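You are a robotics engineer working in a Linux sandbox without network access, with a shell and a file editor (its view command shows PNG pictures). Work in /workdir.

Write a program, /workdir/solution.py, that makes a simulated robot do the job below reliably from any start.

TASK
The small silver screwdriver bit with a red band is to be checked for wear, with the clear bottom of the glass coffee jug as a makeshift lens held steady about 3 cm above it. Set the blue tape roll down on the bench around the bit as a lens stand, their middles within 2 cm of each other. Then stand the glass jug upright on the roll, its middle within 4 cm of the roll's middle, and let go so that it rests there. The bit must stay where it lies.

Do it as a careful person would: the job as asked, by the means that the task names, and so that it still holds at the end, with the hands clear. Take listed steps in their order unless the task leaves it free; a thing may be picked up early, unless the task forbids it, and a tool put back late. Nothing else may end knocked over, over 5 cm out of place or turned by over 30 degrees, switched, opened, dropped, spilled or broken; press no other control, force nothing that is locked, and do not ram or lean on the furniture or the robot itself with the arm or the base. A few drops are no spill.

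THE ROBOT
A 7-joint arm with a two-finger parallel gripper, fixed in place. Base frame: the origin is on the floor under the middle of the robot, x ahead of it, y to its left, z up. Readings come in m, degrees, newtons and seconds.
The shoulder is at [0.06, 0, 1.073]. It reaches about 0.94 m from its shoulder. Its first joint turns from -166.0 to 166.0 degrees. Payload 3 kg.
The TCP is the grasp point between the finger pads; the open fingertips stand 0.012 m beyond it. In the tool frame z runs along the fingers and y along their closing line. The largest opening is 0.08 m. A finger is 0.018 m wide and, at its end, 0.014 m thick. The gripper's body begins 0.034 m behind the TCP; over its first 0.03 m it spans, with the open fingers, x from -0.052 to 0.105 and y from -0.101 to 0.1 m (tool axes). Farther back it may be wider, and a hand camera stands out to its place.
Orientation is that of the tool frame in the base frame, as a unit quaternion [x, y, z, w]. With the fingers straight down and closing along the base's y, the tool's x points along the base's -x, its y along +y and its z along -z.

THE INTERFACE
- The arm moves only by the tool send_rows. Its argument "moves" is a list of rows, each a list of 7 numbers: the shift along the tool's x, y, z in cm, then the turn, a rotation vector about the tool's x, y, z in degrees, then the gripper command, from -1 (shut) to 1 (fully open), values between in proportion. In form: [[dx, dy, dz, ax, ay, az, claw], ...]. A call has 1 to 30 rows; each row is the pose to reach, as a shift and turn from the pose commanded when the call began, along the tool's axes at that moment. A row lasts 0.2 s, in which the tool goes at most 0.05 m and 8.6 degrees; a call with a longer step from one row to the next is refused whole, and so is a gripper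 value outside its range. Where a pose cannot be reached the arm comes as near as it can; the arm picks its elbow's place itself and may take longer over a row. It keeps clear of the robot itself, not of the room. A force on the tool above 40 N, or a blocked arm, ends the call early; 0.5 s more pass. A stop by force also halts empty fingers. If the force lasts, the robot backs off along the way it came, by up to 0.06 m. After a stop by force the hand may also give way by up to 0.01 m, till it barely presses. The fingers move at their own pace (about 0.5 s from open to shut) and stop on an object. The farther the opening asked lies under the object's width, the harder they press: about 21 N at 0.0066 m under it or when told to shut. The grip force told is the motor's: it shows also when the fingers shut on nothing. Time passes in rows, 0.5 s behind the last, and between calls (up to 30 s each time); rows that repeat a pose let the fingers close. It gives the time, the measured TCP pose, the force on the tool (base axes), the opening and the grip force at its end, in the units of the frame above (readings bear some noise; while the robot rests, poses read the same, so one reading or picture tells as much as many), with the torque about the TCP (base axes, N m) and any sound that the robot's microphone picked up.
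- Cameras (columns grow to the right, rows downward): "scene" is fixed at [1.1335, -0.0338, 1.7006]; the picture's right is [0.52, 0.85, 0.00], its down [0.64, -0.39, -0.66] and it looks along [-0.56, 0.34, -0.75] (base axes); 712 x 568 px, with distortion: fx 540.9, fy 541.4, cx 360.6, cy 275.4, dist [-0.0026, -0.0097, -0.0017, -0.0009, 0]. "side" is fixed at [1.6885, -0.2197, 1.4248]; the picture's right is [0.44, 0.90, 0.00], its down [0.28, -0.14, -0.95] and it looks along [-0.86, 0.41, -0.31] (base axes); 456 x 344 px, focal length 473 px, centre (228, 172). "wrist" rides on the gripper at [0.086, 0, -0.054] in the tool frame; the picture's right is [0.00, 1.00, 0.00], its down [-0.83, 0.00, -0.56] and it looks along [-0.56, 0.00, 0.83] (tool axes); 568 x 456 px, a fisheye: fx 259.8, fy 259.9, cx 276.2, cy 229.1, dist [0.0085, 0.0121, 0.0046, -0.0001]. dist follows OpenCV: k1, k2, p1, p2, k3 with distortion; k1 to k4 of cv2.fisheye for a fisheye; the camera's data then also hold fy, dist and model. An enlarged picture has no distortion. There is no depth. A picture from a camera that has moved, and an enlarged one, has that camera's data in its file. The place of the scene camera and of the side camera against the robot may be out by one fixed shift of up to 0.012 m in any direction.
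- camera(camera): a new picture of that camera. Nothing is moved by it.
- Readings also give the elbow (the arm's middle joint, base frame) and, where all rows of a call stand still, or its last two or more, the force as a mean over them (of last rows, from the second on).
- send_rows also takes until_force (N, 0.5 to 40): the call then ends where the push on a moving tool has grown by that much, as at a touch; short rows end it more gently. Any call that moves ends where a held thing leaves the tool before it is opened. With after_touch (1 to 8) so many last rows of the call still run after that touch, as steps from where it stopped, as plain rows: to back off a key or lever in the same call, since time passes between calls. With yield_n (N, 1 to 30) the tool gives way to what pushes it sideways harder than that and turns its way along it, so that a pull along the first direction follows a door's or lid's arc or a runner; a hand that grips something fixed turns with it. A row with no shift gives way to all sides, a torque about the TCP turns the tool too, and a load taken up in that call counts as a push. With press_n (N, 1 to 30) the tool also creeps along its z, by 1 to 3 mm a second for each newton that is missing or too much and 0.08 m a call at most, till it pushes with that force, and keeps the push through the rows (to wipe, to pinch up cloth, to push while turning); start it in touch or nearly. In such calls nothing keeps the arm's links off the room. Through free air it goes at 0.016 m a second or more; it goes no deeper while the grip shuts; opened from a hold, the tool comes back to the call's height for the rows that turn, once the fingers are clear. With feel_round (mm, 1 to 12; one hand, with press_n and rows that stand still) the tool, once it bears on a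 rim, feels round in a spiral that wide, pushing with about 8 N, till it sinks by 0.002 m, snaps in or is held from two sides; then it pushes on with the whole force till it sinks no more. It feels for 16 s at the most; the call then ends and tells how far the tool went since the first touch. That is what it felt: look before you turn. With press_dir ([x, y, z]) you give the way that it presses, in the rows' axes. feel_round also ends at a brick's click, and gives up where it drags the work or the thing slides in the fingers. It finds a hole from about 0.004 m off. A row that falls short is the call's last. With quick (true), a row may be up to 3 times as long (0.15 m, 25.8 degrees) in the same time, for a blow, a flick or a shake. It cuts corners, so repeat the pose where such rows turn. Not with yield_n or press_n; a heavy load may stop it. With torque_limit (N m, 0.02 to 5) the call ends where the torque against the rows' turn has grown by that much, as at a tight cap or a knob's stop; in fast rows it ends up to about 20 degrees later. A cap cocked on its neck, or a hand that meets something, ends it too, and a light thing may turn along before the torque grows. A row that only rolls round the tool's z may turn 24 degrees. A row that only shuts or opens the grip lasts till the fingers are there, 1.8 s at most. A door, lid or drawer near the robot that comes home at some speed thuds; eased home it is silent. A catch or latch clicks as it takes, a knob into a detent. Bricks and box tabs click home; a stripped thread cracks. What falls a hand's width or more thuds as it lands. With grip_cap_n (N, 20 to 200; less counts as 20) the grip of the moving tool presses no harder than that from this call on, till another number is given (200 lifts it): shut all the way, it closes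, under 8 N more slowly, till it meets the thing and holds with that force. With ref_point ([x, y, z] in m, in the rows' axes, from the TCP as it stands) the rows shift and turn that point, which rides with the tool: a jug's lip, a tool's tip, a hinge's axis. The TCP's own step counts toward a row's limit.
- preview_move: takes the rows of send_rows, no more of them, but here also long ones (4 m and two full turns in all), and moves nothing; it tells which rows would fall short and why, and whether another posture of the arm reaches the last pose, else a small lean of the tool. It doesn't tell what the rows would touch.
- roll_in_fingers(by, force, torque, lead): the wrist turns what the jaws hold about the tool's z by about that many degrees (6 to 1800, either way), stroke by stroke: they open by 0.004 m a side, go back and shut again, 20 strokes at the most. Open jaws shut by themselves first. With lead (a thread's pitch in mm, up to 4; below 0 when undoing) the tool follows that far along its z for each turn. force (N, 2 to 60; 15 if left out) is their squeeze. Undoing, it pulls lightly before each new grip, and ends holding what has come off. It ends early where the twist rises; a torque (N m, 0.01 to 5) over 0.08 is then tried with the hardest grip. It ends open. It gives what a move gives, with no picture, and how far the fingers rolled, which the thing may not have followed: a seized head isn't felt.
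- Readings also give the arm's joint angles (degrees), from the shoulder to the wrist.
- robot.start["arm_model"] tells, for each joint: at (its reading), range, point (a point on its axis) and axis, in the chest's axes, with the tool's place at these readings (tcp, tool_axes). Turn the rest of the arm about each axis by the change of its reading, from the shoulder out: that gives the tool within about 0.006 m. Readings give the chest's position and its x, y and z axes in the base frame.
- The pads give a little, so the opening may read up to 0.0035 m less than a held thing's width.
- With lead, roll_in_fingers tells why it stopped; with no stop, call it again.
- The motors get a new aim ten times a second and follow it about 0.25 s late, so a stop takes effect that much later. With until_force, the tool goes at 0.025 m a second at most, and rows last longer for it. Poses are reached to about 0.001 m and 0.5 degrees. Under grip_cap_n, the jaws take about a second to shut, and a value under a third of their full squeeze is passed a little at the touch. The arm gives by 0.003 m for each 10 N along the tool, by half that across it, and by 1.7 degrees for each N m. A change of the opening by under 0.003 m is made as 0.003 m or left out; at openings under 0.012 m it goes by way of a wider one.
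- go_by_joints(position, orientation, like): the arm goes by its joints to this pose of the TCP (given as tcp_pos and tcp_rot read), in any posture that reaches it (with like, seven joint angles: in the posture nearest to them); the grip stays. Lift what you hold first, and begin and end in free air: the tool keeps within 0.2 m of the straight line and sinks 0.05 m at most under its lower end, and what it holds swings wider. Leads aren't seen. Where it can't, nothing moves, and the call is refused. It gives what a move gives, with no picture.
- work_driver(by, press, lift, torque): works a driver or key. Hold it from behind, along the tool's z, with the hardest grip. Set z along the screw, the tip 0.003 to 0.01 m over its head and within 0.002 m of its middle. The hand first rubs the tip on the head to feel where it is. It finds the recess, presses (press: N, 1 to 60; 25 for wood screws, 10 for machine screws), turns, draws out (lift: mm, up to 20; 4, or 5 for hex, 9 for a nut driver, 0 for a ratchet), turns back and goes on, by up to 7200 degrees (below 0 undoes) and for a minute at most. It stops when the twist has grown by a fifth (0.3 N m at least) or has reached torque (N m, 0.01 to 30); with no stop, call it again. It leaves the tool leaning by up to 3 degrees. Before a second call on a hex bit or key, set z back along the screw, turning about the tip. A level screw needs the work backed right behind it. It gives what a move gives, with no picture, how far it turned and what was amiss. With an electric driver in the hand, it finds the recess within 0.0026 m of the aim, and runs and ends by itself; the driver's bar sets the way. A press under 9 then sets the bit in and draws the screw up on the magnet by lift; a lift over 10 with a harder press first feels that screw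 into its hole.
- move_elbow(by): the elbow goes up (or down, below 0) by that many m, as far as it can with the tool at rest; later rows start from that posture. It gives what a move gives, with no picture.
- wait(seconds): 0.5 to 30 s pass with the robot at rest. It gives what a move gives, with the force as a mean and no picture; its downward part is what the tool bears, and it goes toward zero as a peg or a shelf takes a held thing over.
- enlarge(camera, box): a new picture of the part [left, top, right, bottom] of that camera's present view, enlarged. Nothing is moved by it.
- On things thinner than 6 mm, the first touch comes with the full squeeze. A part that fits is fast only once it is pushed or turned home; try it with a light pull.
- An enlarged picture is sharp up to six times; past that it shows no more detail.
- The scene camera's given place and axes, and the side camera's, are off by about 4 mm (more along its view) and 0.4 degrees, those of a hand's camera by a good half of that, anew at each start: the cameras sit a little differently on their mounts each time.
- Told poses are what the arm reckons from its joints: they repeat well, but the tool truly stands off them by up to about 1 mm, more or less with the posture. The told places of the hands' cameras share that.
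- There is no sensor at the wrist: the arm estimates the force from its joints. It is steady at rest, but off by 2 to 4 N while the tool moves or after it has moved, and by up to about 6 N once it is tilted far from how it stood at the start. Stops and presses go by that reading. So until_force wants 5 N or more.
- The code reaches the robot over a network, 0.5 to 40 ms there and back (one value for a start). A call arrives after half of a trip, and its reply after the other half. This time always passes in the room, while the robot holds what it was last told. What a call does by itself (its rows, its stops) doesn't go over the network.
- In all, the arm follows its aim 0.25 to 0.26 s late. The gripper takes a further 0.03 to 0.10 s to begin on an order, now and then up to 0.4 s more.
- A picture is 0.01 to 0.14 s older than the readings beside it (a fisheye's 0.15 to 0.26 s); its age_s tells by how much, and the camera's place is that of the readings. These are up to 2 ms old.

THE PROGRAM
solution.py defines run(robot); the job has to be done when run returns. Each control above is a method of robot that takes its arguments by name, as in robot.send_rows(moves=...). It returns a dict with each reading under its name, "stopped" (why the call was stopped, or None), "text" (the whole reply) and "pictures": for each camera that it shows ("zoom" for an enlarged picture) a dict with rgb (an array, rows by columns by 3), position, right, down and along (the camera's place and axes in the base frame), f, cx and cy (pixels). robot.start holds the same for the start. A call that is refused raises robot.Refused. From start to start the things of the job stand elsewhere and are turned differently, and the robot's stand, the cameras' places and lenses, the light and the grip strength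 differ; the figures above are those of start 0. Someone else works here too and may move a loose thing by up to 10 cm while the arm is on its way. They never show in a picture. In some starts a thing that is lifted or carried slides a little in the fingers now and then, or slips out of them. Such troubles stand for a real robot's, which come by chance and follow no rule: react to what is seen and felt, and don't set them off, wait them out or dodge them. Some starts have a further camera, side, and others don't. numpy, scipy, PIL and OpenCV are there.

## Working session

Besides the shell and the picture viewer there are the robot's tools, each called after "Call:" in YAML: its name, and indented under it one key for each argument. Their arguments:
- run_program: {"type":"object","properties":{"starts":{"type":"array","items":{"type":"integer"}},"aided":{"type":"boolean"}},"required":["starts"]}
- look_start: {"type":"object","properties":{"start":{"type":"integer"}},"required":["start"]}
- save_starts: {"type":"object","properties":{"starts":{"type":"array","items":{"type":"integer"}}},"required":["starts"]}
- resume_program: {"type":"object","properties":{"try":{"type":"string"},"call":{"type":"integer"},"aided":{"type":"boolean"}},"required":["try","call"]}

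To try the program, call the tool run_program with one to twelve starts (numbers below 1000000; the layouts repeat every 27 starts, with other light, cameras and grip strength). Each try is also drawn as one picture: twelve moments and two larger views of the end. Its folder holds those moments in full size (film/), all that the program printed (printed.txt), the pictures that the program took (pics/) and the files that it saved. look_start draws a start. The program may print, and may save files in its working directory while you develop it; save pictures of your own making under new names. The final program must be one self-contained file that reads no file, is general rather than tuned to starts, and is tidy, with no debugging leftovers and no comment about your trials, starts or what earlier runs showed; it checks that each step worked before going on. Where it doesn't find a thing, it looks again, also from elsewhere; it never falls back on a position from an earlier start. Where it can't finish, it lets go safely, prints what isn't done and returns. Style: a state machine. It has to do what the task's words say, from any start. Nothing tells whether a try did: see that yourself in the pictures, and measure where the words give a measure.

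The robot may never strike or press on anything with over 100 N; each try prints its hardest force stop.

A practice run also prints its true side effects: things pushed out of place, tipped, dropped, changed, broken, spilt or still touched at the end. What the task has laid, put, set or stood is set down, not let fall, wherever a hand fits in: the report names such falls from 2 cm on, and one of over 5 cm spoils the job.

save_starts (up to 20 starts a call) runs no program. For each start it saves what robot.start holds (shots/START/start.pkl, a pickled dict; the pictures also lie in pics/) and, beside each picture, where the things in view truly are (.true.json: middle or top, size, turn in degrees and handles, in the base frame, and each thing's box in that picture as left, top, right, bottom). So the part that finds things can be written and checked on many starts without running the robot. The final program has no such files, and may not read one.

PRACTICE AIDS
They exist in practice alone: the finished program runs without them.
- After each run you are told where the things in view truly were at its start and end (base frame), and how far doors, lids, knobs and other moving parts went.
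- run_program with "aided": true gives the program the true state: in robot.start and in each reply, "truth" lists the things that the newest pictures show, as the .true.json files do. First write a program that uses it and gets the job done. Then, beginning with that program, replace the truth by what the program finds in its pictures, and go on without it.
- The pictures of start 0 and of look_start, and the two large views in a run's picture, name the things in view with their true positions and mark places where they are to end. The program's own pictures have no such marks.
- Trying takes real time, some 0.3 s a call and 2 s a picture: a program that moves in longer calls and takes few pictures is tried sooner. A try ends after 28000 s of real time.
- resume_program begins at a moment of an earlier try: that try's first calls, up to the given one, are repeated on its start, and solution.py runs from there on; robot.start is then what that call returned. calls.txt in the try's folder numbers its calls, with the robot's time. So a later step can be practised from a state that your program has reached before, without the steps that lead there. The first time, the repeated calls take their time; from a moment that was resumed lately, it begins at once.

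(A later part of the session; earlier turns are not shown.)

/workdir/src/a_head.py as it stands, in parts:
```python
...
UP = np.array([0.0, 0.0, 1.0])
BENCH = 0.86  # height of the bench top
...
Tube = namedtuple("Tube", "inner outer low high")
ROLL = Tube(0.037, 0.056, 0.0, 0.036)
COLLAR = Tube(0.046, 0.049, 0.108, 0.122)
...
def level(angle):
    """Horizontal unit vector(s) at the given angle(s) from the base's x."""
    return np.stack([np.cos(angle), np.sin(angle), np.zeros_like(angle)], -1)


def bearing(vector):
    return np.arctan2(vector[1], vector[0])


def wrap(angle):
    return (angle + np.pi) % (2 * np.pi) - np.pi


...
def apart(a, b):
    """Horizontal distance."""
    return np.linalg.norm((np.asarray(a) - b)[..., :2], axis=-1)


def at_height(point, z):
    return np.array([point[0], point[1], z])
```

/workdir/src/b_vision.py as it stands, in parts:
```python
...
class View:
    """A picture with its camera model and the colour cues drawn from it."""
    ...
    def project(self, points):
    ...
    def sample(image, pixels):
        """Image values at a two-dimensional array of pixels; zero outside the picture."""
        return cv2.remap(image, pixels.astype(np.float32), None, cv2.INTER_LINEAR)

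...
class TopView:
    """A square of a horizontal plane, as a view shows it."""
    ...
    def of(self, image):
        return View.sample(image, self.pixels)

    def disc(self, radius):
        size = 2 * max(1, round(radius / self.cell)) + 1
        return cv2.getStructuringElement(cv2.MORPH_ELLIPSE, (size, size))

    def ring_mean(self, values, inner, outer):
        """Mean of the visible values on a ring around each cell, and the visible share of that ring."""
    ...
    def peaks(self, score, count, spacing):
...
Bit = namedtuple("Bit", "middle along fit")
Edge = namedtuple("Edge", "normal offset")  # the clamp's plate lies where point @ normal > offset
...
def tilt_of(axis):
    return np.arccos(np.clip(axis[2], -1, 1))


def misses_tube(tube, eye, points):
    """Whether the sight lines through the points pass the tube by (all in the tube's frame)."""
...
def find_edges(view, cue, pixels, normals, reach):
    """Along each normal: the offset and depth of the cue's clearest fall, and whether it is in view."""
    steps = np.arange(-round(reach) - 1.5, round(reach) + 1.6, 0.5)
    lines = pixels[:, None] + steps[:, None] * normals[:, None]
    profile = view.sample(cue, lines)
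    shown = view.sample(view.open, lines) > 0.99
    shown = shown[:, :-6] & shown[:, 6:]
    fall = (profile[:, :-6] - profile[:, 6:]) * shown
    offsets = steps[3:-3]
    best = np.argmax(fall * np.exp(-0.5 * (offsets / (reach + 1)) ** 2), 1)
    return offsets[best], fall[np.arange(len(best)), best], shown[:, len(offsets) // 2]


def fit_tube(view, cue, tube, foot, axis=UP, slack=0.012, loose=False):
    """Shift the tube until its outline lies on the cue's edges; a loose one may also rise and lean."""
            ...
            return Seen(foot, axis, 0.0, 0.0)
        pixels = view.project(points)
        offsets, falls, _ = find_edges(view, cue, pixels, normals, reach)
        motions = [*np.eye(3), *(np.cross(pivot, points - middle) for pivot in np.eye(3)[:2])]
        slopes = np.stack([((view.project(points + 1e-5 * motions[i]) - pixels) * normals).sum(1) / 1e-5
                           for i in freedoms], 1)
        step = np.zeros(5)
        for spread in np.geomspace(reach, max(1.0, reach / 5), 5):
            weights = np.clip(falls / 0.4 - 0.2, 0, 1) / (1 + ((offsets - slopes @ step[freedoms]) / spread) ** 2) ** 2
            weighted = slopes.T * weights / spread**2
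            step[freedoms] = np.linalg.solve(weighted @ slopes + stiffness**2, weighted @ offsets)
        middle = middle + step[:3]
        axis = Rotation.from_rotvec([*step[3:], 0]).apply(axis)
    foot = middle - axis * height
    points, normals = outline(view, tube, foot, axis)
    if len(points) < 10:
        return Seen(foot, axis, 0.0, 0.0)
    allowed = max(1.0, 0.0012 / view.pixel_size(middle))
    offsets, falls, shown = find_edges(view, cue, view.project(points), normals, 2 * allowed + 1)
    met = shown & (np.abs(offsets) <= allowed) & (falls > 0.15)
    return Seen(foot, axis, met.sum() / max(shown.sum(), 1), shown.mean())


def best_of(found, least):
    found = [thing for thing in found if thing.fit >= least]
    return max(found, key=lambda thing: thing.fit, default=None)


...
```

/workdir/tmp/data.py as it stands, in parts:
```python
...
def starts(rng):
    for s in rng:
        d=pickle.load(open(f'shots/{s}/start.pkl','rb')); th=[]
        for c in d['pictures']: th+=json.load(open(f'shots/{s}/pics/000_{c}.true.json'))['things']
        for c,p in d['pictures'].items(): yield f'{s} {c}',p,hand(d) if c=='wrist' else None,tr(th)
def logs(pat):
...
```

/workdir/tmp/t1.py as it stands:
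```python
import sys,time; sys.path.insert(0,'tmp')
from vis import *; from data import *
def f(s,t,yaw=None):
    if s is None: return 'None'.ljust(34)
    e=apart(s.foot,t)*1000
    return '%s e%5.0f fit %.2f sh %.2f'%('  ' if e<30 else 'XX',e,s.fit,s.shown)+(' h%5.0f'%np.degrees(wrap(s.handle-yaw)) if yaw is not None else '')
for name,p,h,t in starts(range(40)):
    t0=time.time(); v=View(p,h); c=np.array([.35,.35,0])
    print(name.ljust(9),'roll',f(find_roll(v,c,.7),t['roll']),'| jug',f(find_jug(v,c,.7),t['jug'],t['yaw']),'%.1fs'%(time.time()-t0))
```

```bash
cd /workdir; sed -i 's/^COLLAR = .*/COLLAR = Tube(0.0485, 0.0503, 0.108, 0.122)/' src/a_head.py
python3 - <<'E'
s=open('src/b_vision.py').read()
s=s.replace("steps = np.arange(-round(reach) - 1.5, round(reach) + 1.6, 0.5)","steps = np.arange(-round(reach) - 1, round(reach) + 1.1, 0.5)")
s=s.replace("shown[:, :-6] & shown[:, 6:]","shown[:, :-4] & shown[:, 4:]").replace("(profile[:, :-6] - profile[:, 6:])","(profile[:, :-4] - profile[:, 4:])").replace("steps[3:-3]","steps[2:-2]")
s=s.replace("falls / 0.4 - 0.2","falls / 0.3 - 0.2").replace("(falls > 0.15)","(falls > 0.12)").replace("allowed = max(1.0,","allowed = max(1.5,")
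open('src/b_vision.py','w').write(s)
E
cat src/a_head.py src/b_vision.py > tmp/vis.py; python3 tmp/t1.py > tmp/o.txt; grep scene tmp/o.txt; echo; grep XX tmp/o.txt
cat > tmp/t2.py <<'E'
import sys,time; sys.path.insert(0,'tmp')
from vis import *; from data import *
for name,p,h,t in logs('runs/00[34]_*'):
    if 'wrist' not in name: continue
    v=View(p,h)
    for k,cue,tube in(('roll',v.blue,ROLL),('jug',v.dark,COLLAR)):
        if k not in name: continue
        o=''
        for d in ([0,0,0],[.003,-.003,.008],[0,0,.016]):
            t0=time.time();s=fit_tube(v,cue,tube,t[k]+d,loose=True)
            mid=s.foot+s.axis*(tube.low+tube.high)/2-UP*(tube.low+tube.high)/2
            o+=' | %s tilt %.1f fit %.2f sh %.2f'%(np.round((mid-t[k])*1000).astype(int),np.degrees(tilt_of(s.axis)),s.fit,s.shown)
        print(name[4:-6].ljust(24),o,'%.2fs'%(time.time()-t0))
E
python3 tmp/t2.py
```

```text
0 scene   roll    e   14 fit 1.00 sh 1.00 | jug    e    9 fit 0.88 sh 1.00 h    1 1.0s
1 scene   roll    e    1 fit 0.98 sh 1.00 | jug    e    4 fit 0.96 sh 1.00 h   -1 1.0s
2 scene   roll    e   12 fit 1.00 sh 1.00 | jug    e   12 fit 0.93 sh 1.00 h   -1 0.9s
3 scene   roll    e   12 fit 0.99 sh 1.00 | jug    e   18 fit 0.95 sh 1.00 h    1 0.9s
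4 scene   roll    e   10 fit 1.00 sh 1.00 | jug    e    6 fit 0.93 sh 1.00 h    1 0.6s
5 scene   roll    e    0 fit 1.00 sh 1.00 | jug    e    6 fit 0.87 sh 1.00 h   -1 0.6s
6 scene   roll    e    8 fit 1.00 sh 1.00 | jug    e    6 fit 0.96 sh 1.00 h    0 0.6s
7 scene   roll    e   13 fit 1.00 sh 1.00 | jug    e   12 fit 0.91 sh 1.00 h    1 0.8s
8 scene   roll    e   12 fit 0.98 sh 1.00 | jug    e   14 fit 0.98 sh 1.00 h   -3 0.7s
9 scene   roll    e    2 fit 1.00 sh 1.00 | jug    e    1 fit 0.96 sh 1.00 h    1 0.8s
10 scene  roll    e    4 fit 0.97 sh 1.00 | jug    e    4 fit 0.80 sh 1.00 h    2 0.8s
11 scene  roll    e   11 fit 1.00 sh 1.00 | jug    e   11 fit 0.93 sh 1.00 h    1 0.9s
12 scene  roll    e    5 fit 0.96 sh 1.00 | jug    e    6 fit 0.83 sh 1.00 h   -2 1.0s
13 scene  roll    e   14 fit 1.00 sh 1.00 | jug    e   12 fit 0.94 sh 1.00 h   -1 0.9s
14 scene  roll    e    9 fit 1.00 sh 1.00 | jug    e    9 fit 0.87 sh 1.00 h    0 0.9s
15 scene  roll    e   12 fit 1.00 sh 1.00 | jug    e   16 fit 0.84 sh 1.00 h    0 0.9s
16 scene  roll    e   13 fit 1.00 sh 1.00 | jug    e    8 fit 0.87 sh 1.00 h    0 0.8s
17 scene  roll    e    4 fit 1.00 sh 1.00 | jug    e    5 fit 0.95 sh 1.00 h    1 0.9s
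18 scene  roll    e    7 fit 1.00 sh 1.00 | jug    e    2 fit 0.93 sh 1.00 h    1 0.8s
19 scene  roll    e    4 fit 0.99 sh 1.00 | jug    e    1 fit 0.99 sh 1.00 h   -2 0.9s
20 scene  roll    e   19 fit 0.98 sh 1.00 | jug    e    9 fit 0.95 sh 1.00 h    1 0.9s
21 scene  roll    e   12 fit 1.00 sh 1.00 | jug    e   12 fit 0.92 sh 1.00 h   -3 0.9s
22 scene  roll    e   12 fit 1.00 sh 1.00 | jug    e   11 fit 0.93 sh 1.00 h   -1 0.9s
23 scene  roll    e    8 fit 0.99 sh 1.00 | jug    e    7 fit 0.83 sh 1.00 h   -2 0.9s
24 scene  roll    e   13 fit 1.00 sh 1.00 | jug    e   14 fit 0.98 sh 1.00 h   -1 0.9s
25 scene  roll    e    6 fit 0.87 sh 1.00 | jug    e    2 fit 0.89 sh 1.00 h    0 0.9s
26 scene  roll    e   22 fit 0.97 sh 1.00 | jug    e   16 fit 0.95 sh 1.00 h   -2 0.9s
27 scene  roll    e    3 fit 1.00 sh 1.00 | jug    e    1 fit 0.92 sh 1.00 h   -1 0.9s
28 scene  roll    e   10 fit 1.00 sh 1.00 | jug    e    5 fit 0.92 sh 1.00 h   -1 0.9s
29 scene  roll    e    9 fit 0.98 sh 1.00 | jug    e   16 fit 0.93 sh 1.00 h    3 0.9s
30 scene  roll    e   26 fit 0.99 sh 1.00 | jug    e   19 fit 0.90 sh 1.00 h    1 0.9s
31 scene  roll    e   10 fit 1.00 sh 1.00 | jug    e    7 fit 0.97 sh 1.00 h   -1 0.9s
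32 scene  roll    e   13 fit 0.88 sh 1.00 | jug    e   11 fit 0.91 sh 1.00 h    1 1.0s
33 scene  roll    e    8 fit 0.98 sh 1.00 | jug    e    5 fit 0.96 sh 1.00 h    2 1.1s
34 scene  roll    e    5 fit 0.94 sh 1.00 | jug    e    8 fit 0.96 sh 1.00 h   -1 1.2s
35 scene  roll    e    7 fit 1.00 sh 1.00 | jug    e    4 fit 0.87 sh 1.00 h   -1 0.9s
36 scene  roll    e   11 fit 0.87 sh 1.00 | jug    e    8 fit 0.94 sh 1.00 h    1 0.9s
37 scene  roll    e   12 fit 1.00 sh 1.00 | jug    e    6 fit 0.82 sh 1.00 h    0 1.0s
38 scene  roll    e   13 fit 1.00 sh 1.00 | jug    e    5 fit 0.98 sh 1.00 h   -1 0.9s
39 scene  roll    e    7 fit 0.90 sh 1.00 | jug    e    2 fit 0.96 sh 1.00 h    0 0.9s

0 wrist   roll    e    8 fit 1.00 sh 1.00 | jug XX e  458 fit 0.49 sh 0.57 h -179 0.9s
1 side    roll    e    9 fit 1.00 sh 1.00 | jug XX e   91 fit 0.55 sh 1.00 h  -53 0.9s
2 side    roll    e   10 fit 1.00 sh 1.00 | jug XX e   35 fit 0.99 sh 1.00 h    5 0.9s
3 wrist   roll XX e  830 fit 0.50 sh 0.61 | jug    e    4 fit 0.78 sh 0.50 h   -5 0.9s
7 side    roll    e   15 fit 0.95 sh 1.00 | jug XX e   53 fit 0.59 sh 1.00 h   29 0.7s
10 wrist  roll XX e  551 fit 0.25 sh 0.75 | jug    e    5 fit 0.76 sh 1.00 h -176 0.7s
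10 side   roll    e   17 fit 1.00 sh 1.00 | jug XX e  203 fit 0.41 sh 1.00 h  166 0.7s
15 wrist  roll    e    5 fit 1.00 sh 1.00 | jug XX e  889 fit 0.31 sh 0.52 h  122 0.8s
16 wrist  roll    e    1 fit 0.98 sh 1.00 | jug XX e  474 fit 0.33 sh 0.45 h  156 0.8s
16 side   roll    e   23 fit 0.88 sh 1.00 | jug XX e  252 fit 0.41 sh 1.00 h  -20 0.9s
18 side   roll    e   10 fit 0.99 sh 1.00 | jug XX e  109 fit 0.46 sh 1.00 h  -63 0.9s
19 wrist  roll    e   10 fit 1.00 sh 0.80 | jug XX e   96 fit 0.55 sh 0.97 h -126 0.9s
20 wrist  roll    e    9 fit 0.98 sh 1.00 | jug XX e  861 fit 0.49 sh 0.72 h   65 0.9s
20 side   roll    e    2 fit 0.83 sh 1.00 | jug XX e  343 fit 0.51 sh 1.00 h  101 0.9s
24 wrist  roll XX e  673 fit 0.39 sh 0.61 | jug XX e  393 fit 0.36 sh 0.56 h -157 0.9s
28 wrist  roll    e    4 fit 0.98 sh 0.87 | jug XX e  167 fit 0.34 sh 1.00 h -179 0.9s
30 side   roll XX e   33 fit 0.86 sh 1.00 | jug    e   25 fit 0.84 sh 1.00 h    1 0.9s
31 side   roll XX e   32 fit 1.00 sh 1.00 | jug    e   27 fit 0.87 sh 1.00 h    1 0.8s
32 wrist  roll    e   11 fit 0.84 sh 1.00 | jug XX e  112 fit 0.78 sh 0.50 h  175 0.9s
36 side   roll    e   19 fit 1.00 sh 1.00 | jug XX e   36 fit 1.00 sh 1.00 h    5 0.9s
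38 side   roll    e   10 fit 0.95 sh 1.00 | jug XX e   45 fit 0.59 sh 1.00 h   29 0.9s
39 wrist  roll    e    1 fit 1.00 sh 1.00 | jug XX e  651 fit 0.41 sh 1.00 h -176 0.8s
start0 7 roll             | [ 0 -1  2] tilt 1.5 fit 0.99 sh 1.00 | [ 0 -1  2] tilt 1.5 fit 0.99 sh 1.00 | [ 0 -1  2] tilt 1.4 fit 0.99 sh 1.00 0.01s
start0 9 roll pre         | [ 0 -1  2] tilt 1.3 fit 1.00 sh 0.85 | [ 0 -1  2] tilt 1.3 fit 1.00 sh 0.85 | [ 0 -1  2] tilt 1.3 fit 1.00 sh 0.85 0.01s
start0 12 roll gripped    | [ 1 -1  1] tilt 1.0 fit 1.00 sh 0.67 | [ 1 -1  0] tilt 1.0 fit 1.00 sh 0.67 | [ 1 -1  0] tilt 1.1 fit 0.99 sh 0.67 0.01s
start0 14 roll lifted     | [ 2 -1  0] tilt 1.4 fit 1.00 sh 0.74 | [ 2 -1  0] tilt 1.4 fit 1.00 sh 0.74 | [ 2 -1  0] tilt 1.5 fit 1.00 sh 0.74 0.01s
start0 17 roll over       | [0 0 1] tilt 1.7 fit 0.96 sh 0.74 | [0 0 1] tilt 1.6 fit 0.96 sh 0.74 | [0 0 1] tilt 1.7 fit 0.96 sh 0.74 0.01s
start0 21 roll set        | [ 0 -2  0] tilt 1.4 fit 1.00 sh 1.00 | [ 0 -2  0] tilt 1.4 fit 1.00 sh 1.00 | [ 0 -2  0] tilt 1.4 fit 1.00 sh 1.00 0.01s
start0 24 jug high        | [-1  1  2] tilt 1.3 fit 0.92 sh 1.00 | [-1  1  2] tilt 1.3 fit 0.92 sh 1.00 | [-1  1  2] tilt 1.3 fit 0.92 sh 1.00 0.01s
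start0 26 jug pre         | [-4  0  1] tilt 0.8 fit 0.86 sh 1.00 | [-4  0  1] tilt 0.7 fit 0.88 sh 1.00 | [1 1 2] tilt 3.4 fit 0.73 sh 1.00 0.01s
start0 30 jug gripped     | [-3  1  2] tilt 1.5 fit 0.67 sh 0.70 | [-3  1  2] tilt 1.4 fit 0.69 sh 0.68 | [39 17  9] tilt 3.7 fit 0.26 sh 0.71 0.01s
start0 32 jug lifted      | [-8 -2  3] tilt 0.9 fit 0.73 sh 0.66 | [-8 -2  3] tilt 0.9 fit 0.73 sh 0.67 | [35 14 12] tilt 1.2 fit 0.30 sh 0.60 0.01s
start0 37 jug over        | [ 8 -9  1] tilt 1.2 fit 0.80 sh 1.00 | [ 8 -8  1] tilt 1.2 fit 0.80 sh 1.00 | [ 93 -68  -9] tilt 10.1 fit 0.53 sh 1.00 0.01s
start0 40 jug down        | [ 9 -9  2] tilt 1.7 fit 0.83 sh 0.90 | [ 9 -9  2] tilt 1.6 fit 0.82 sh 0.90 | [ 9 -9  2] tilt 1.6 fit 0.84 sh 0.90 0.01s
start0 43 jug set         | [ 7 -8 -3] tilt 1.2 fit 0.95 sh 1.00 | [ 7 -7 -2] tilt 1.3 fit 0.95 sh 1.00 | [ 7 -7 -2] tilt 1.2 fit 0.95 sh 1.00 0.01s
start1 7 roll             | [ 1  0 -4] tilt 1.3 fit 0.97 sh 1.00 | [ 1  0 -4] tilt 1.3 fit 0.96 sh 1.00 | [ 1  0 -4] tilt 1.2 fit 0.97 sh 1.00 0.01s
start1 9 roll pre         | [ 0  2 -4] tilt 1.5 fit 1.00 sh 0.91 | [ 0  2 -4] tilt 1.5 fit 1.00 sh 0.91 | [ 0  2 -4] tilt 1.5 fit 1.00 sh 0.91 0.01s
start1 12 roll gripped    | [ 2  1 -5] tilt 1.1 fit 0.95 sh 0.72 | [ 2  1 -5] tilt 1.1 fit 0.94 sh 0.72 | [ 2  1 -5] tilt 1.1 fit 0.95 sh 0.72 0.01s
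start1 14 roll lifted     | [ 2  1 -5] tilt 1.0 fit 0.92 sh 0.71 | [ 2  1 -5] tilt 1.0 fit 0.91 sh 0.71 | [ 2  1 -5] tilt 0.9 fit 0.92 sh 0.71 0.01s
start1 17 roll over       | [ 2  1 -5] tilt 1.3 fit 0.91 sh 0.71 | [ 2  1 -5] tilt 1.2 fit 0.91 sh 0.71 | [ 2  1 -5] tilt 1.2 fit 0.91 sh 0.71 0.01s
start1 21 roll set        | [ 1 -1 -3] tilt 0.7 fit 0.97 sh 1.00 | [ 1 -1 -3] tilt 0.7 fit 0.96 sh 1.00 | [ 1 -1 -3] tilt 0.6 fit 0.98 sh 1.00 0.01s
start1 24 jug high        | [ 4 -3 -2] tilt 1.9 fit 0.94 sh 1.00 | [ 4 -3 -2] tilt 1.7 fit 0.94 sh 1.00 | [ 4 -3 -2] tilt 1.7 fit 0.94 sh 1.00 0.01s
start1 26 jug pre         | [ 0  0 -2] tilt 1.5 fit 0.82 sh 0.84 | [ 0  0 -2] tilt 1.5 fit 0.82 sh 0.84 | [ 0  0 -2] tilt 1.6 fit 0.82 sh 0.84 0.01s
start1 30 jug gripped     | [-1  1 -3] tilt 1.2 fit 0.90 sh 0.65 | [-1  1 -3] tilt 1.2 fit 0.90 sh 0.65 | [ 5 -3  7] tilt 9.8 fit 0.65 sh 0.59 0.01s
start1 32 jug lifted      | [-2  1 -4] tilt 1.2 fit 0.90 sh 0.65 | [-2  1 -4] tilt 1.2 fit 0.89 sh 0.67 | [ 5 -3  6] tilt 9.3 fit 0.61 sh 0.62 0.01s
start1 37 jug over        | [ 8 -2 -7] tilt 1.0 fit 1.00 sh 0.55 | [ 7 -2 -6] tilt 0.9 fit 1.00 sh 0.55 | [ 70  -6 -17] tilt 30.4 fit 0.43 sh 0.57 0.01s
start1 40 jug down        | [ 4 -2 -3] tilt 0.7 fit 0.96 sh 0.38 | [ 4 -2 -2] tilt 0.7 fit 0.96 sh 0.38 | [21 -5  9] tilt 11.9 fit 0.52 sh 0.22 0.01s
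start1 43 jug set         | [ 3 -4 -8] tilt 1.1 fit 0.91 sh 1.00 | [ 3 -4 -7] tilt 1.0 fit 0.91 sh 1.00 | [ 3 -4 -8] tilt 1.0 fit 0.91 sh 1.00 0.01s
start2 7 roll             | [-2  4 -3] tilt 1.5 fit 0.99 sh 1.00 | [-2  4 -3] tilt 1.4 fit 0.98 sh 1.00 | [-2  4 -3] tilt 1.4 fit 0.99 sh 1.00 0.01s
start2 9 roll pre         | [-1  4 -3] tilt 0.6 fit 1.00 sh 0.90 | [-1  4 -3] tilt 0.6 fit 1.00 sh 0.90 | [-1  4 -3] tilt 0.6 fit 1.00 sh 0.90 0.01s
start2 12 roll gripped    | [ 0  4 -2] tilt 0.4 fit 1.00 sh 0.65 | [ 0  4 -2] tilt 0.4 fit 1.00 sh 0.65 | [ 0  4 -2] tilt 0.5 fit 1.00 sh 0.65 0.01s
start2 14 roll lifted     | [-1  4 -2] tilt 0.5 fit 0.97 sh 0.67 | [-1  4 -2] tilt 0.6 fit 0.99 sh 0.66 | [-1  4 -2] tilt 0.6 fit 0.97 sh 0.66 0.02s
start2 17 roll over       | [-1  3 -1] tilt 0.6 fit 1.00 sh 0.66 | [-1  3 -1] tilt 0.6 fit 1.00 sh 0.66 | [-1  3 -1] tilt 0.7 fit 1.00 sh 0.67 0.02s
start2 21 roll set        | [ 0  3 -1] tilt 0.7 fit 0.97 sh 1.00 | [ 0  3 -1] tilt 0.7 fit 0.97 sh 1.00 | [ 0  3 -1] tilt 0.7 fit 0.97 sh 1.00 0.02s
start2 24 jug high        | [3 1 0] tilt 1.3 fit 0.96 sh 1.00 | [3 1 0] tilt 1.3 fit 0.95 sh 1.00 | [3 1 0] tilt 1.3 fit 0.96 sh 1.00 0.01s
start2 26 jug pre         | [ 5 -2 -2] tilt 1.4 fit 0.93 sh 0.62 | [ 5 -2 -2] tilt 1.5 fit 0.94 sh 0.62 | [ 4 -1 -2] tilt 1.3 fit 0.93 sh 0.62 0.01s
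start2 30 jug gripped     | [0 2 1] tilt 0.0 fit 0.86 sh 0.55 | [0 2 1] tilt 0.0 fit 0.86 sh 0.55 | [ 34 -18  -5] tilt 15.0 fit 0.28 sh 0.70 0.01s
start2 32 jug lifted      | [2 1 1] tilt 0.5 fit 0.92 sh 0.72 | [2 1 1] tilt 0.5 fit 0.92 sh 0.72 | [2 1 1] tilt 0.5 fit 0.92 sh 0.72 0.02s
start2 37 jug over        | [ 6 -1 -2] tilt 0.7 fit 0.98 sh 1.00 | [ 7 -1 -2] tilt 0.7 fit 0.98 sh 1.00 | [ 80 -41 -20] tilt 24.0 fit 0.51 sh 1.00 0.01s
start2 40 jug down        | [10 -4 -1] tilt 0.4 fit 0.99 sh 0.69 | [10 -4 -1] tilt 0.5 fit 0.99 sh 0.71 | [ 44 -11  -7] tilt 17.4 fit 0.47 sh 0.60 0.01s
start2 43 jug set         | [ 6 -2 -2] tilt 1.1 fit 0.97 sh 1.00 | [ 6 -2 -2] tilt 1.1 fit 0.97 sh 1.00 | [ 7 -2 -2] tilt 1.1 fit 0.97 sh 1.00 0.01s
start3 7 roll             | [ 1  1 -2] tilt 1.0 fit 0.99 sh 1.00 | [ 1  1 -2] tilt 1.0 fit 0.99 sh 1.00 | [ 1  1 -2] tilt 0.9 fit 1.00 sh 1.00 0.01s
start3 9 roll pre         | [ 0  1 -2] tilt 0.7 fit 0.97 sh 0.88 | [ 0  1 -2] tilt 0.7 fit 0.97 sh 0.88 | [ 0  1 -2] tilt 0.7 fit 0.97 sh 0.88 0.01s
start3 12 roll gripped    | [ 2  2 -2] tilt 1.1 fit 0.96 sh 0.68 | [ 1  2 -2] tilt 1.1 fit 0.96 sh 0.68 | [ 2  2 -2] tilt 1.0 fit 0.96 sh 0.68 0.01s
start3 14 roll lifted     | [ 2  2 -2] tilt 0.6 fit 0.96 sh 0.68 | [ 2  2 -2] tilt 0.7 fit 0.96 sh 0.68 | [ 2  2 -2] tilt 0.6 fit 0.97 sh 0.68 0.02s
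start3 17 roll over       | [ 1  1 -2] tilt 0.7 fit 0.97 sh 0.67 | [ 1  1 -2] tilt 0.6 fit 0.97 sh 0.67 | [ 1  1 -2] tilt 0.7 fit 0.97 sh 0.67 0.02s
start3 21 roll set        | [ 0  1 -2] tilt 0.9 fit 0.99 sh 1.00 | [ 0  1 -2] tilt 0.8 fit 0.99 sh 1.00 | [ 0  1 -2] tilt 0.9 fit 1.00 sh 1.00 0.02s
start3 24 jug high        | [2 1 0] tilt 0.9 fit 0.93 sh 1.00 | [2 1 0] tilt 1.0 fit 0.93 sh 1.00 | [2 1 0] tilt 1.0 fit 0.93 sh 1.00 0.01s
start3 26 jug pre         | [2 0 1] tilt 0.5 fit 0.85 sh 0.85 | [2 0 1] tilt 0.4 fit 0.86 sh 0.85 | [2 0 1] tilt 0.3 fit 0.85 sh 0.85 0.01s
start3 30 jug gripped     | [ 3 -1 -1] tilt 1.3 fit 0.90 sh 0.64 | [ 3 -1 -1] tilt 1.3 fit 0.89 sh 0.64 | [-1  1  3] tilt 3.4 fit 0.58 sh 0.61 0.01s
start3 32 jug lifted      | [ 3 -1 -1] tilt 1.5 fit 0.93 sh 0.63 | [ 3 -1 -1] tilt 1.6 fit 0.93 sh 0.63 | [ 3 -1  0] tilt 1.4 fit 0.93 sh 0.62 0.02s
start3 37 jug over        | [ 3 -2 -1] tilt 0.9 fit 0.92 sh 0.63 | [ 4 -2 -1] tilt 1.1 fit 0.89 sh 0.63 | [ 4 -2 -1] tilt 1.0 fit 0.88 sh 0.63 0.02s
start3 40 jug down        | [0 0 1] tilt 0.6 fit 0.83 sh 0.62 | [ 3 -1 -1] tilt 1.3 fit 0.88 sh 0.64 | [0 0 0] tilt 0.8 fit 0.84 sh 0.63 0.01s
start3 43 jug set         | [ 1  0 -2] tilt 1.1 fit 0.86 sh 1.00 | [ 1  0 -2] tilt 1.1 fit 0.86 sh 1.00 | [ 1  0 -2] tilt 1.1 fit 0.86 sh 1.00 0.01s
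```

```bash
cd /workdir; cat >> src/b_vision.py <<'E'
def find_shaft(view, band):
    """Direction from the red band to the bit's tip, and how clearly a shaft shows along it."""
    spokes = level(np.radians(np.arange(0, 360, 3.0)))[:, None, None]
    along = np.arange(0.006, 0.0225, 0.001)[:, None, None]
    across = np.array([-0.008, -0.002, -0.001, 0, 0.001, 0.002, 0.008])[:, None]
    points = band + spokes * along + np.cross(UP, spokes) * across
    dark = view.sample(view.dark, view.project(points).reshape(len(spokes), -1, 2)).reshape(points.shape[:3])
    middle = dark[..., 1:-1]
    ridge = np.minimum(middle - dark[..., :1], middle - dark[..., -1:])
    groove = np.minimum(dark[..., :1] - middle, dark[..., -1:] - middle)
    stands_out = np.clip(np.maximum(ridge, groove), 0, 0.4).mean(2)
    near = stands_out[:, along.ravel() < 0.017].mean(1)
    far = stands_out[:, along.ravel() > 0.019].mean(1)
    opposite = len(spokes) // 2
    both = (near + np.roll(near, opposite)) / 2
    best = np.argmax(both + 0.3 * (far - np.roll(far, opposite)))
    return spokes[best, 0, 0], both[best]


def find_bit(view, middle, half):
    """The bit lying on the bench within half of middle, or None: a small red spot on a grey shaft."""
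    top = TopView(view, middle, half + 0.02, BENCH + 0.004, 0.001 if half < 0.3 else 0.0015)
    red = top.of(view.red)
    spot, share = top.ring_mean(red, 0, 0.0025)
    ground, _ = top.ring_mean(red, 0.008, 0.014)
    found = []
    for peak in top.peaks((spot - ground - 0.1) * (share > 0.9) * (ground < 0.25), 6, 0.02):
        distance = apart(top.points, peak)
        near, ring = distance < 0.007, top.open & (distance > 0.009) & (distance < 0.02)
        if not ring.any():
            continue
        base = np.median(red[ring])
        redness = red[near].max() - base
        weights = np.clip(red[near] - base - redness / 2, 0, None) + 1e-9
        band = weights @ top.points[near] / weights.sum()
        along, shaft = find_shaft(view, band)
        spill = np.quantile(red[ring], 0.97) - base
        fit = min(redness / 0.5, 1) * np.clip(1.4 - 2 * spill / max(redness, 0.01), 0, 1) * min(0.5 + shaft / 0.15, 1)
        found.append(Bit(at_height(band + along * BAND_OFFSET, BENCH), along, fit))
    return best_of(found, 0.0)


def find_plate_edge(view, middle, roll):
    """The straight front edge of the clamp's broad blue plate near middle, or None."""
    top = TopView(view, middle, 0.25, BENCH, 0.002)
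    blue = top.of(view.blue)
    grey = top.open & (apart(top.points, middle) < 0.05)
    if not grey.any():
        return None
    blue -= np.quantile(blue[grey], 0.3)
    shown = top.open.copy()
    if roll is not None:
        wider = Tube(0.0, ROLL.outer + 0.008, 0.0, ROLL.high + 0.004)
        shown &= misses_tube(wider, view.eye - roll, top.points.reshape(-1, 3) - roll).reshape(shown.shape)
    plate = cv2.morphologyEx((shown & (blue > 0.4)).astype(np.uint8), cv2.MORPH_OPEN, top.disc(0.02))
    bare = cv2.dilate((shown & (blue <= 0.4)).astype(np.uint8), top.disc(top.cell))
    border = top.points[(plate & bare) > 0]
    if len(border) < 60:
        return None
    normals = level(bearing(middle) + np.radians(np.arange(-55, 55.1, 0.5)))
    bins = np.arange(0.02, 0.22, 0.002)
    votes = np.array([np.histogram((border - middle) @ normal, bins)[0] for normal in normals])
    votes = votes[:, :-1] + votes[:, 1:]
    row, column = np.unravel_index(np.argmax(votes), votes.shape)
    if votes[row, column] < 60:
        return None
    depth = (border - middle) @ normals[row]
    depth = np.median(depth[np.abs(depth - bins[column + 1]) < 0.004])
    return Edge(normals[row], middle @ normals[row] + depth - top.cell / 2)


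E
sed -i 's/^BIT_THICKNESS = .*/BAND_OFFSET = 0.003  # from the red band to the middle of the bit, towards its tip/' src/a_head.py
cat src/a_head.py src/b_vision.py > tmp/vis.py
cat > tmp/t3.py <<'E'
import sys,time; sys.path.insert(0,'tmp')
from vis import *; from data import *
def f(s,t):
    if s is None: return 'None'.ljust(34)
    e=s.middle-t['bit']; u=level(t['bityaw'])
    return '%s e %5.1f %5.1f fit %.2f ang %4.0f'%('  ' if apart(e,0)<.03 else 'XX',e@u*1000,e@np.cross(UP,u)*1000,s.fit,np.degrees(wrap(bearing(s.along)-t['bityaw'])))
o=[]
for name,p,h,t in starts(range(40)):
    if 'bit' not in t: print(name,'no bit'); continue
    t0=time.time(); v=View(p,h); c=np.array([.35,.35,0])
    o.append(name.split()[1][:2]+name.split()[0].ljust(3)+f(find_bit(v,c,.7),t))
for i in range(0,len(o),3): print(' | '.join(o[i:i+3]))
for name,p,h,t in logs('runs/00[34]_*'):
    if not any(k in name for k in ('bit','zoom','roll set','jug set','jug high')): continue
    t0=time.time(); v=View(p,h); b=find_bit(v,t['bit'],.15); e=None
    if 'bit' in name:
        e=find_plate_edge(v,b.middle,t['roll']); e=e and (np.degrees(bearing(e.normal)).round(1),round(e.offset-b.middle@e.normal+(t['bit']-t['top']['top'])@level(np.pi/4),4))
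    print(name.ljust(30),f(b,t),e,'%.2f'%(time.time()-t0))
E
python3 tmp/t3.py
```

```text
sc0  XX e 213.2 -322.4 fit 0.00 ang  -93 | wr0  XX e 715.2 306.2 fit 0.00 ang  -18 | si0  XX e 222.6 -39.3 fit 0.00 ang   -3
sc1     e   5.7   3.0 fit 1.00 ang    0 | wr1  XX e 129.6 -611.7 fit 0.00 ang   51 | si1     e  -1.5   8.0 fit 0.36 ang   -3
sc2  XX e 325.1 -356.7 fit 0.00 ang    3 | wr2     e   3.7  -3.8 fit 1.00 ang    0 | si2  XX e 259.0 -135.5 fit 0.41 ang   33
sc3     e  -8.9  -1.1 fit 1.00 ang    0 | wr3     e   9.2  -2.3 fit 1.00 ang    0 | si3  XX e -270.9 -345.8 fit 0.60 ang -168
sc4     e  13.7   2.3 fit 1.00 ang    6 | wr4  XX e 217.5 356.6 fit 0.00 ang   69 | si4  XX e -84.9 -314.5 fit 0.00 ang -171
sc5     e   3.7   1.8 fit 1.00 ang   -6 | wr5  XX e -58.3 452.9 fit 0.00 ang -129 | si5     e  -2.8  -0.6 fit 1.00 ang   -9
sc6     e   6.3  -5.1 fit 1.00 ang    9 | wr6  XX e 192.9 -112.4 fit 0.38 ang   57 | si6     e  10.6   2.1 fit 1.00 ang -168
sc7     e   8.6   4.9 fit 1.00 ang -165 | wr7     e   2.5   0.2 fit 1.00 ang   -3 | si7     e  -2.5  14.5 fit 0.99 ang    3
sc8     e  -0.2  12.1 fit 1.00 ang   -3 | wr8     e   5.8  -0.7 fit 1.00 ang    0 | si8  XX e 133.3 -100.6 fit 0.00 ang   21
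sc9     e   5.2  -0.7 fit 1.00 ang    3 | wr9  XX e  81.6 333.9 fit 0.00 ang   66 | si9     e  11.4 -11.9 fit 0.75 ang    0
sc10    e   0.8  -2.6 fit 1.00 ang -174 | wr10    e   9.8   3.1 fit 1.00 ang    3 | si10    e -19.0  -5.2 fit 0.93 ang   -6
sc11    e   8.9   3.8 fit 1.00 ang -168 | wr11 XX e -199.2 358.0 fit 0.00 ang -126 | si11 XX e -454.6 467.8 fit 0.00 ang  -51
sc12    e   3.1   1.1 fit 1.00 ang -168 | wr12    e   3.3   1.5 fit 1.00 ang   -3 | si12    e -10.1   5.0 fit 1.00 ang -180
sc13 XX e  82.8 -374.0 fit 0.00 ang  -93 | wr13 XX e 161.8 359.5 fit 0.00 ang  -54 | si13 XX e -229.2 408.3 fit 0.00 ang  -21
sc14    e  12.7  -2.9 fit 1.00 ang    0 | wr14    e   4.5   2.0 fit 1.00 ang    0 | si14 XX e 194.0 -37.2 fit 0.00 ang  -33
sc15    e   0.6 -12.5 fit 1.00 ang   -3 | wr15    e   5.2  -2.9 fit 1.00 ang    0 | si15 XX e 109.1  14.5 fit 0.13 ang  114
sc16    e  16.1  -0.7 fit 1.00 ang    0 | wr16 XX e -103.2 521.3 fit 0.00 ang   72 | si16 XX e -168.7 626.7 fit 0.00 ang   57
sc17    e   8.6   2.8 fit 1.00 ang    3 | wr17 XX e  -2.9 259.8 fit 0.00 ang   69 | si17 XX e 232.0 -34.8 fit 0.00 ang   51
sc18    e   7.9   4.0 fit 1.00 ang   -3 | wr18    e   5.8   2.1 fit 0.92 ang    3 | si18    e  -8.0   8.3 fit 1.00 ang   -9
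sc19    e   3.4  -2.4 fit 1.00 ang    0 | wr19 XX e -39.9 721.2 fit 0.00 ang  114 | si19 XX e -326.6 215.6 fit 0.00 ang   18
sc20    e   7.2 -11.9 fit 1.00 ang   -3 | wr20 XX e 404.8 303.7 fit 0.00 ang   66 | si20 XX e 272.7 -73.1 fit 0.25 ang   12
sc21    e  -3.2  -7.8 fit 1.00 ang    0 | wr21    e   7.6   1.1 fit 1.00 ang    0 | si21    e   2.3   1.5 fit 1.00 ang -168
sc22    e  16.4   1.8 fit 1.00 ang    0 | wr22 XX e 114.2 241.5 fit 0.00 ang -129 | si22    e  20.1  -3.4 fit 0.71 ang    3
sc23    e   5.2  -4.6 fit 1.00 ang -168 | wr23 XX e 167.6 285.8 fit 0.00 ang   66 | si23 XX e -298.0 -150.2 fit 0.16 ang  114
sc24    e   2.2 -13.3 fit 1.00 ang    0 | wr24 XX e -57.7 566.3 fit 0.00 ang  -78 | si24 XX e 206.4 -132.1 fit 0.57 ang   27
sc25    e  -6.0  -4.2 fit 1.00 ang -168 | wr25 XX e -72.0 366.5 fit 0.00 ang   66 | si25    e -11.0  -8.4 fit 1.00 ang    0
sc26    e  20.3  -1.7 fit 1.00 ang -171 | wr26 XX e  37.8 338.2 fit 0.00 ang  114 | si26 XX e 153.6 -65.2 fit 0.00 ang  162
sc27    e   2.5   2.1 fit 1.00 ang    0 | wr27 XX e  90.3 364.0 fit 0.00 ang   69 | si27 XX e 229.3 -29.0 fit 0.00 ang    3
sc28 XX e 218.8 -391.6 fit 0.00 ang  -93 | wr28 XX e -61.5 436.0 fit 0.00 ang   69 | si28 XX e -498.7 272.8 fit 0.00 ang   36
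sc29    e  -6.1   4.9 fit 1.00 ang   -3 | wr29 XX e 298.9 257.8 fit 0.00 ang   72 | si29    e   3.5   4.0 fit 1.00 ang -171
sc30    e  21.8   0.1 fit 1.00 ang -171 | wr30 XX e -80.5 391.5 fit 0.00 ang   69 | si30 XX e -374.1 472.9 fit 0.00 ang  -54
sc31    e  12.6  -2.3 fit 1.00 ang    0 | wr31 XX e 185.7 304.2 fit 0.00 ang   66 | si31 XX e 404.4 -554.1 fit 0.46 ang  -36
sc32    e  -6.6   6.3 fit 1.00 ang    0 | wr32 XX e -55.4 -506.4 fit 0.33 ang -126 | si32    e   2.5  -0.7 fit 1.00 ang -168
sc33    e   5.9  -5.8 fit 1.00 ang   -3 | wr33 XX e 106.9 339.0 fit 0.00 ang -126 | si33    e  -2.4   0.8 fit 1.00 ang   -3
sc34    e  -3.7   5.4 fit 1.00 ang -171 | wr34 XX e  50.7 354.7 fit 0.00 ang   69 | si34 XX e 237.8 -12.6 fit 0.00 ang  117
sc35    e  -4.0  -6.9 fit 1.00 ang -165 | wr35    e   7.7   3.0 fit 1.00 ang    0 | si35    e  -8.0   2.9 fit 1.00 ang -177
sc36    e  -0.3  -7.9 fit 1.00 ang    3 | wr36 XX e -111.4 585.8 fit 0.00 ang  117 | si36 XX e -249.8 -379.7 fit 0.44 ang    6
sc37    e  10.9  -7.1 fit 1.00 ang   -3 | wr37    e   5.8   4.6 fit 1.00 ang    0 | si37    e  -8.4  -1.7 fit 0.91 ang   -3
sc38    e   8.4  -3.5 fit 1.00 ang  177 | wr38 XX e 105.8 305.4 fit 0.00 ang  -51 | si38    e  -1.8   6.4 fit 1.00 ang    0
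sc39    e  -0.0  -0.9 fit 1.00 ang    0 | wr39    e   3.6   1.5 fit 1.00 ang   -3 | si39    e  -4.1  -4.0 fit 0.97 ang   -3
003_start0 2 bit high wrist       e   3.6  -2.3 fit 1.00 ang    0 (np.float64(45.6), np.float64(0.109)) 0.16
003_start0 4 bit low wrist        e   4.2   0.1 fit 1.00 ang    0 (np.float64(45.6), np.float64(0.1093)) 0.17
003_start0 5 zoom zoom            e   4.2  -0.4 fit 1.00 ang    0 None 0.13
003_start0 21 roll set wrist   XX e  98.3 -11.7 fit 0.00 ang   89 None 0.13
003_start0 24 jug high wrist      e   1.0  -0.3 fit 1.00 ang -178 None 0.13
003_start0 43 jug set wrist       e  -0.6   5.4 fit 0.86 ang   74 None 0.12
004_start1 2 bit high wrist       e   4.0  -0.1 fit 1.00 ang    0 (np.float64(45.1), np.float64(0.108)) 0.17
004_start1 4 bit low wrist        e   4.7   2.8 fit 1.00 ang    0 (np.float64(45.1), np.float64(0.1063)) 0.16
004_start1 5 zoom zoom            e   4.5   2.2 fit 1.00 ang    0 None 0.05
004_start1 21 roll set wrist      e   3.5   3.5 fit 0.71 ang   27 None 0.14
004_start1 24 jug high wrist      e   0.7   1.1 fit 1.00 ang    0 None 0.13
004_start1 43 jug set wrist       e   4.9   4.6 fit 1.00 ang    3 None 0.13
004_start2 2 bit high wrist       e   5.1  -5.1 fit 1.00 ang    0 (np.float64(45.1), np.float64(0.1074)) 0.16
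004_start2 4 bit low wrist        e   6.1  -3.0 fit 1.00 ang    0 (np.float64(45.1), np.float64(0.1084)) 0.17
004_start2 5 zoom zoom            e   5.9  -4.4 fit 1.00 ang   -3 None 0.05
004_start2 21 roll set wrist      e   6.4  -1.2 fit 0.62 ang    0 None 0.13
004_start2 24 jug high wrist      e   4.0  -3.9 fit 1.00 ang    3 None 0.13
004_start2 43 jug set wrist       e   4.7  -3.4 fit 1.00 ang    0 None 0.13
004_start3 2 bit high wrist       e   4.7  -0.8 fit 1.00 ang    0 (np.float64(44.9), np.float64(0.1086)) 0.17
004_start3 4 bit low wrist        e   4.9   0.2 fit 1.00 ang    6 None 0.16
004_start3 5 zoom zoom            e   5.1   0.0 fit 1.00 ang    9 None 0.11
004_start3 21 roll set wrist      e   4.7   3.9 fit 0.61 ang   24 None 0.13
004_start3 24 jug high wrist      e   8.0  -0.4 fit 1.00 ang   -3 None 0.13
004_start3 43 jug set wrist    XX e 117.6 -90.2 fit 0.00 ang   39 None 0.12
```

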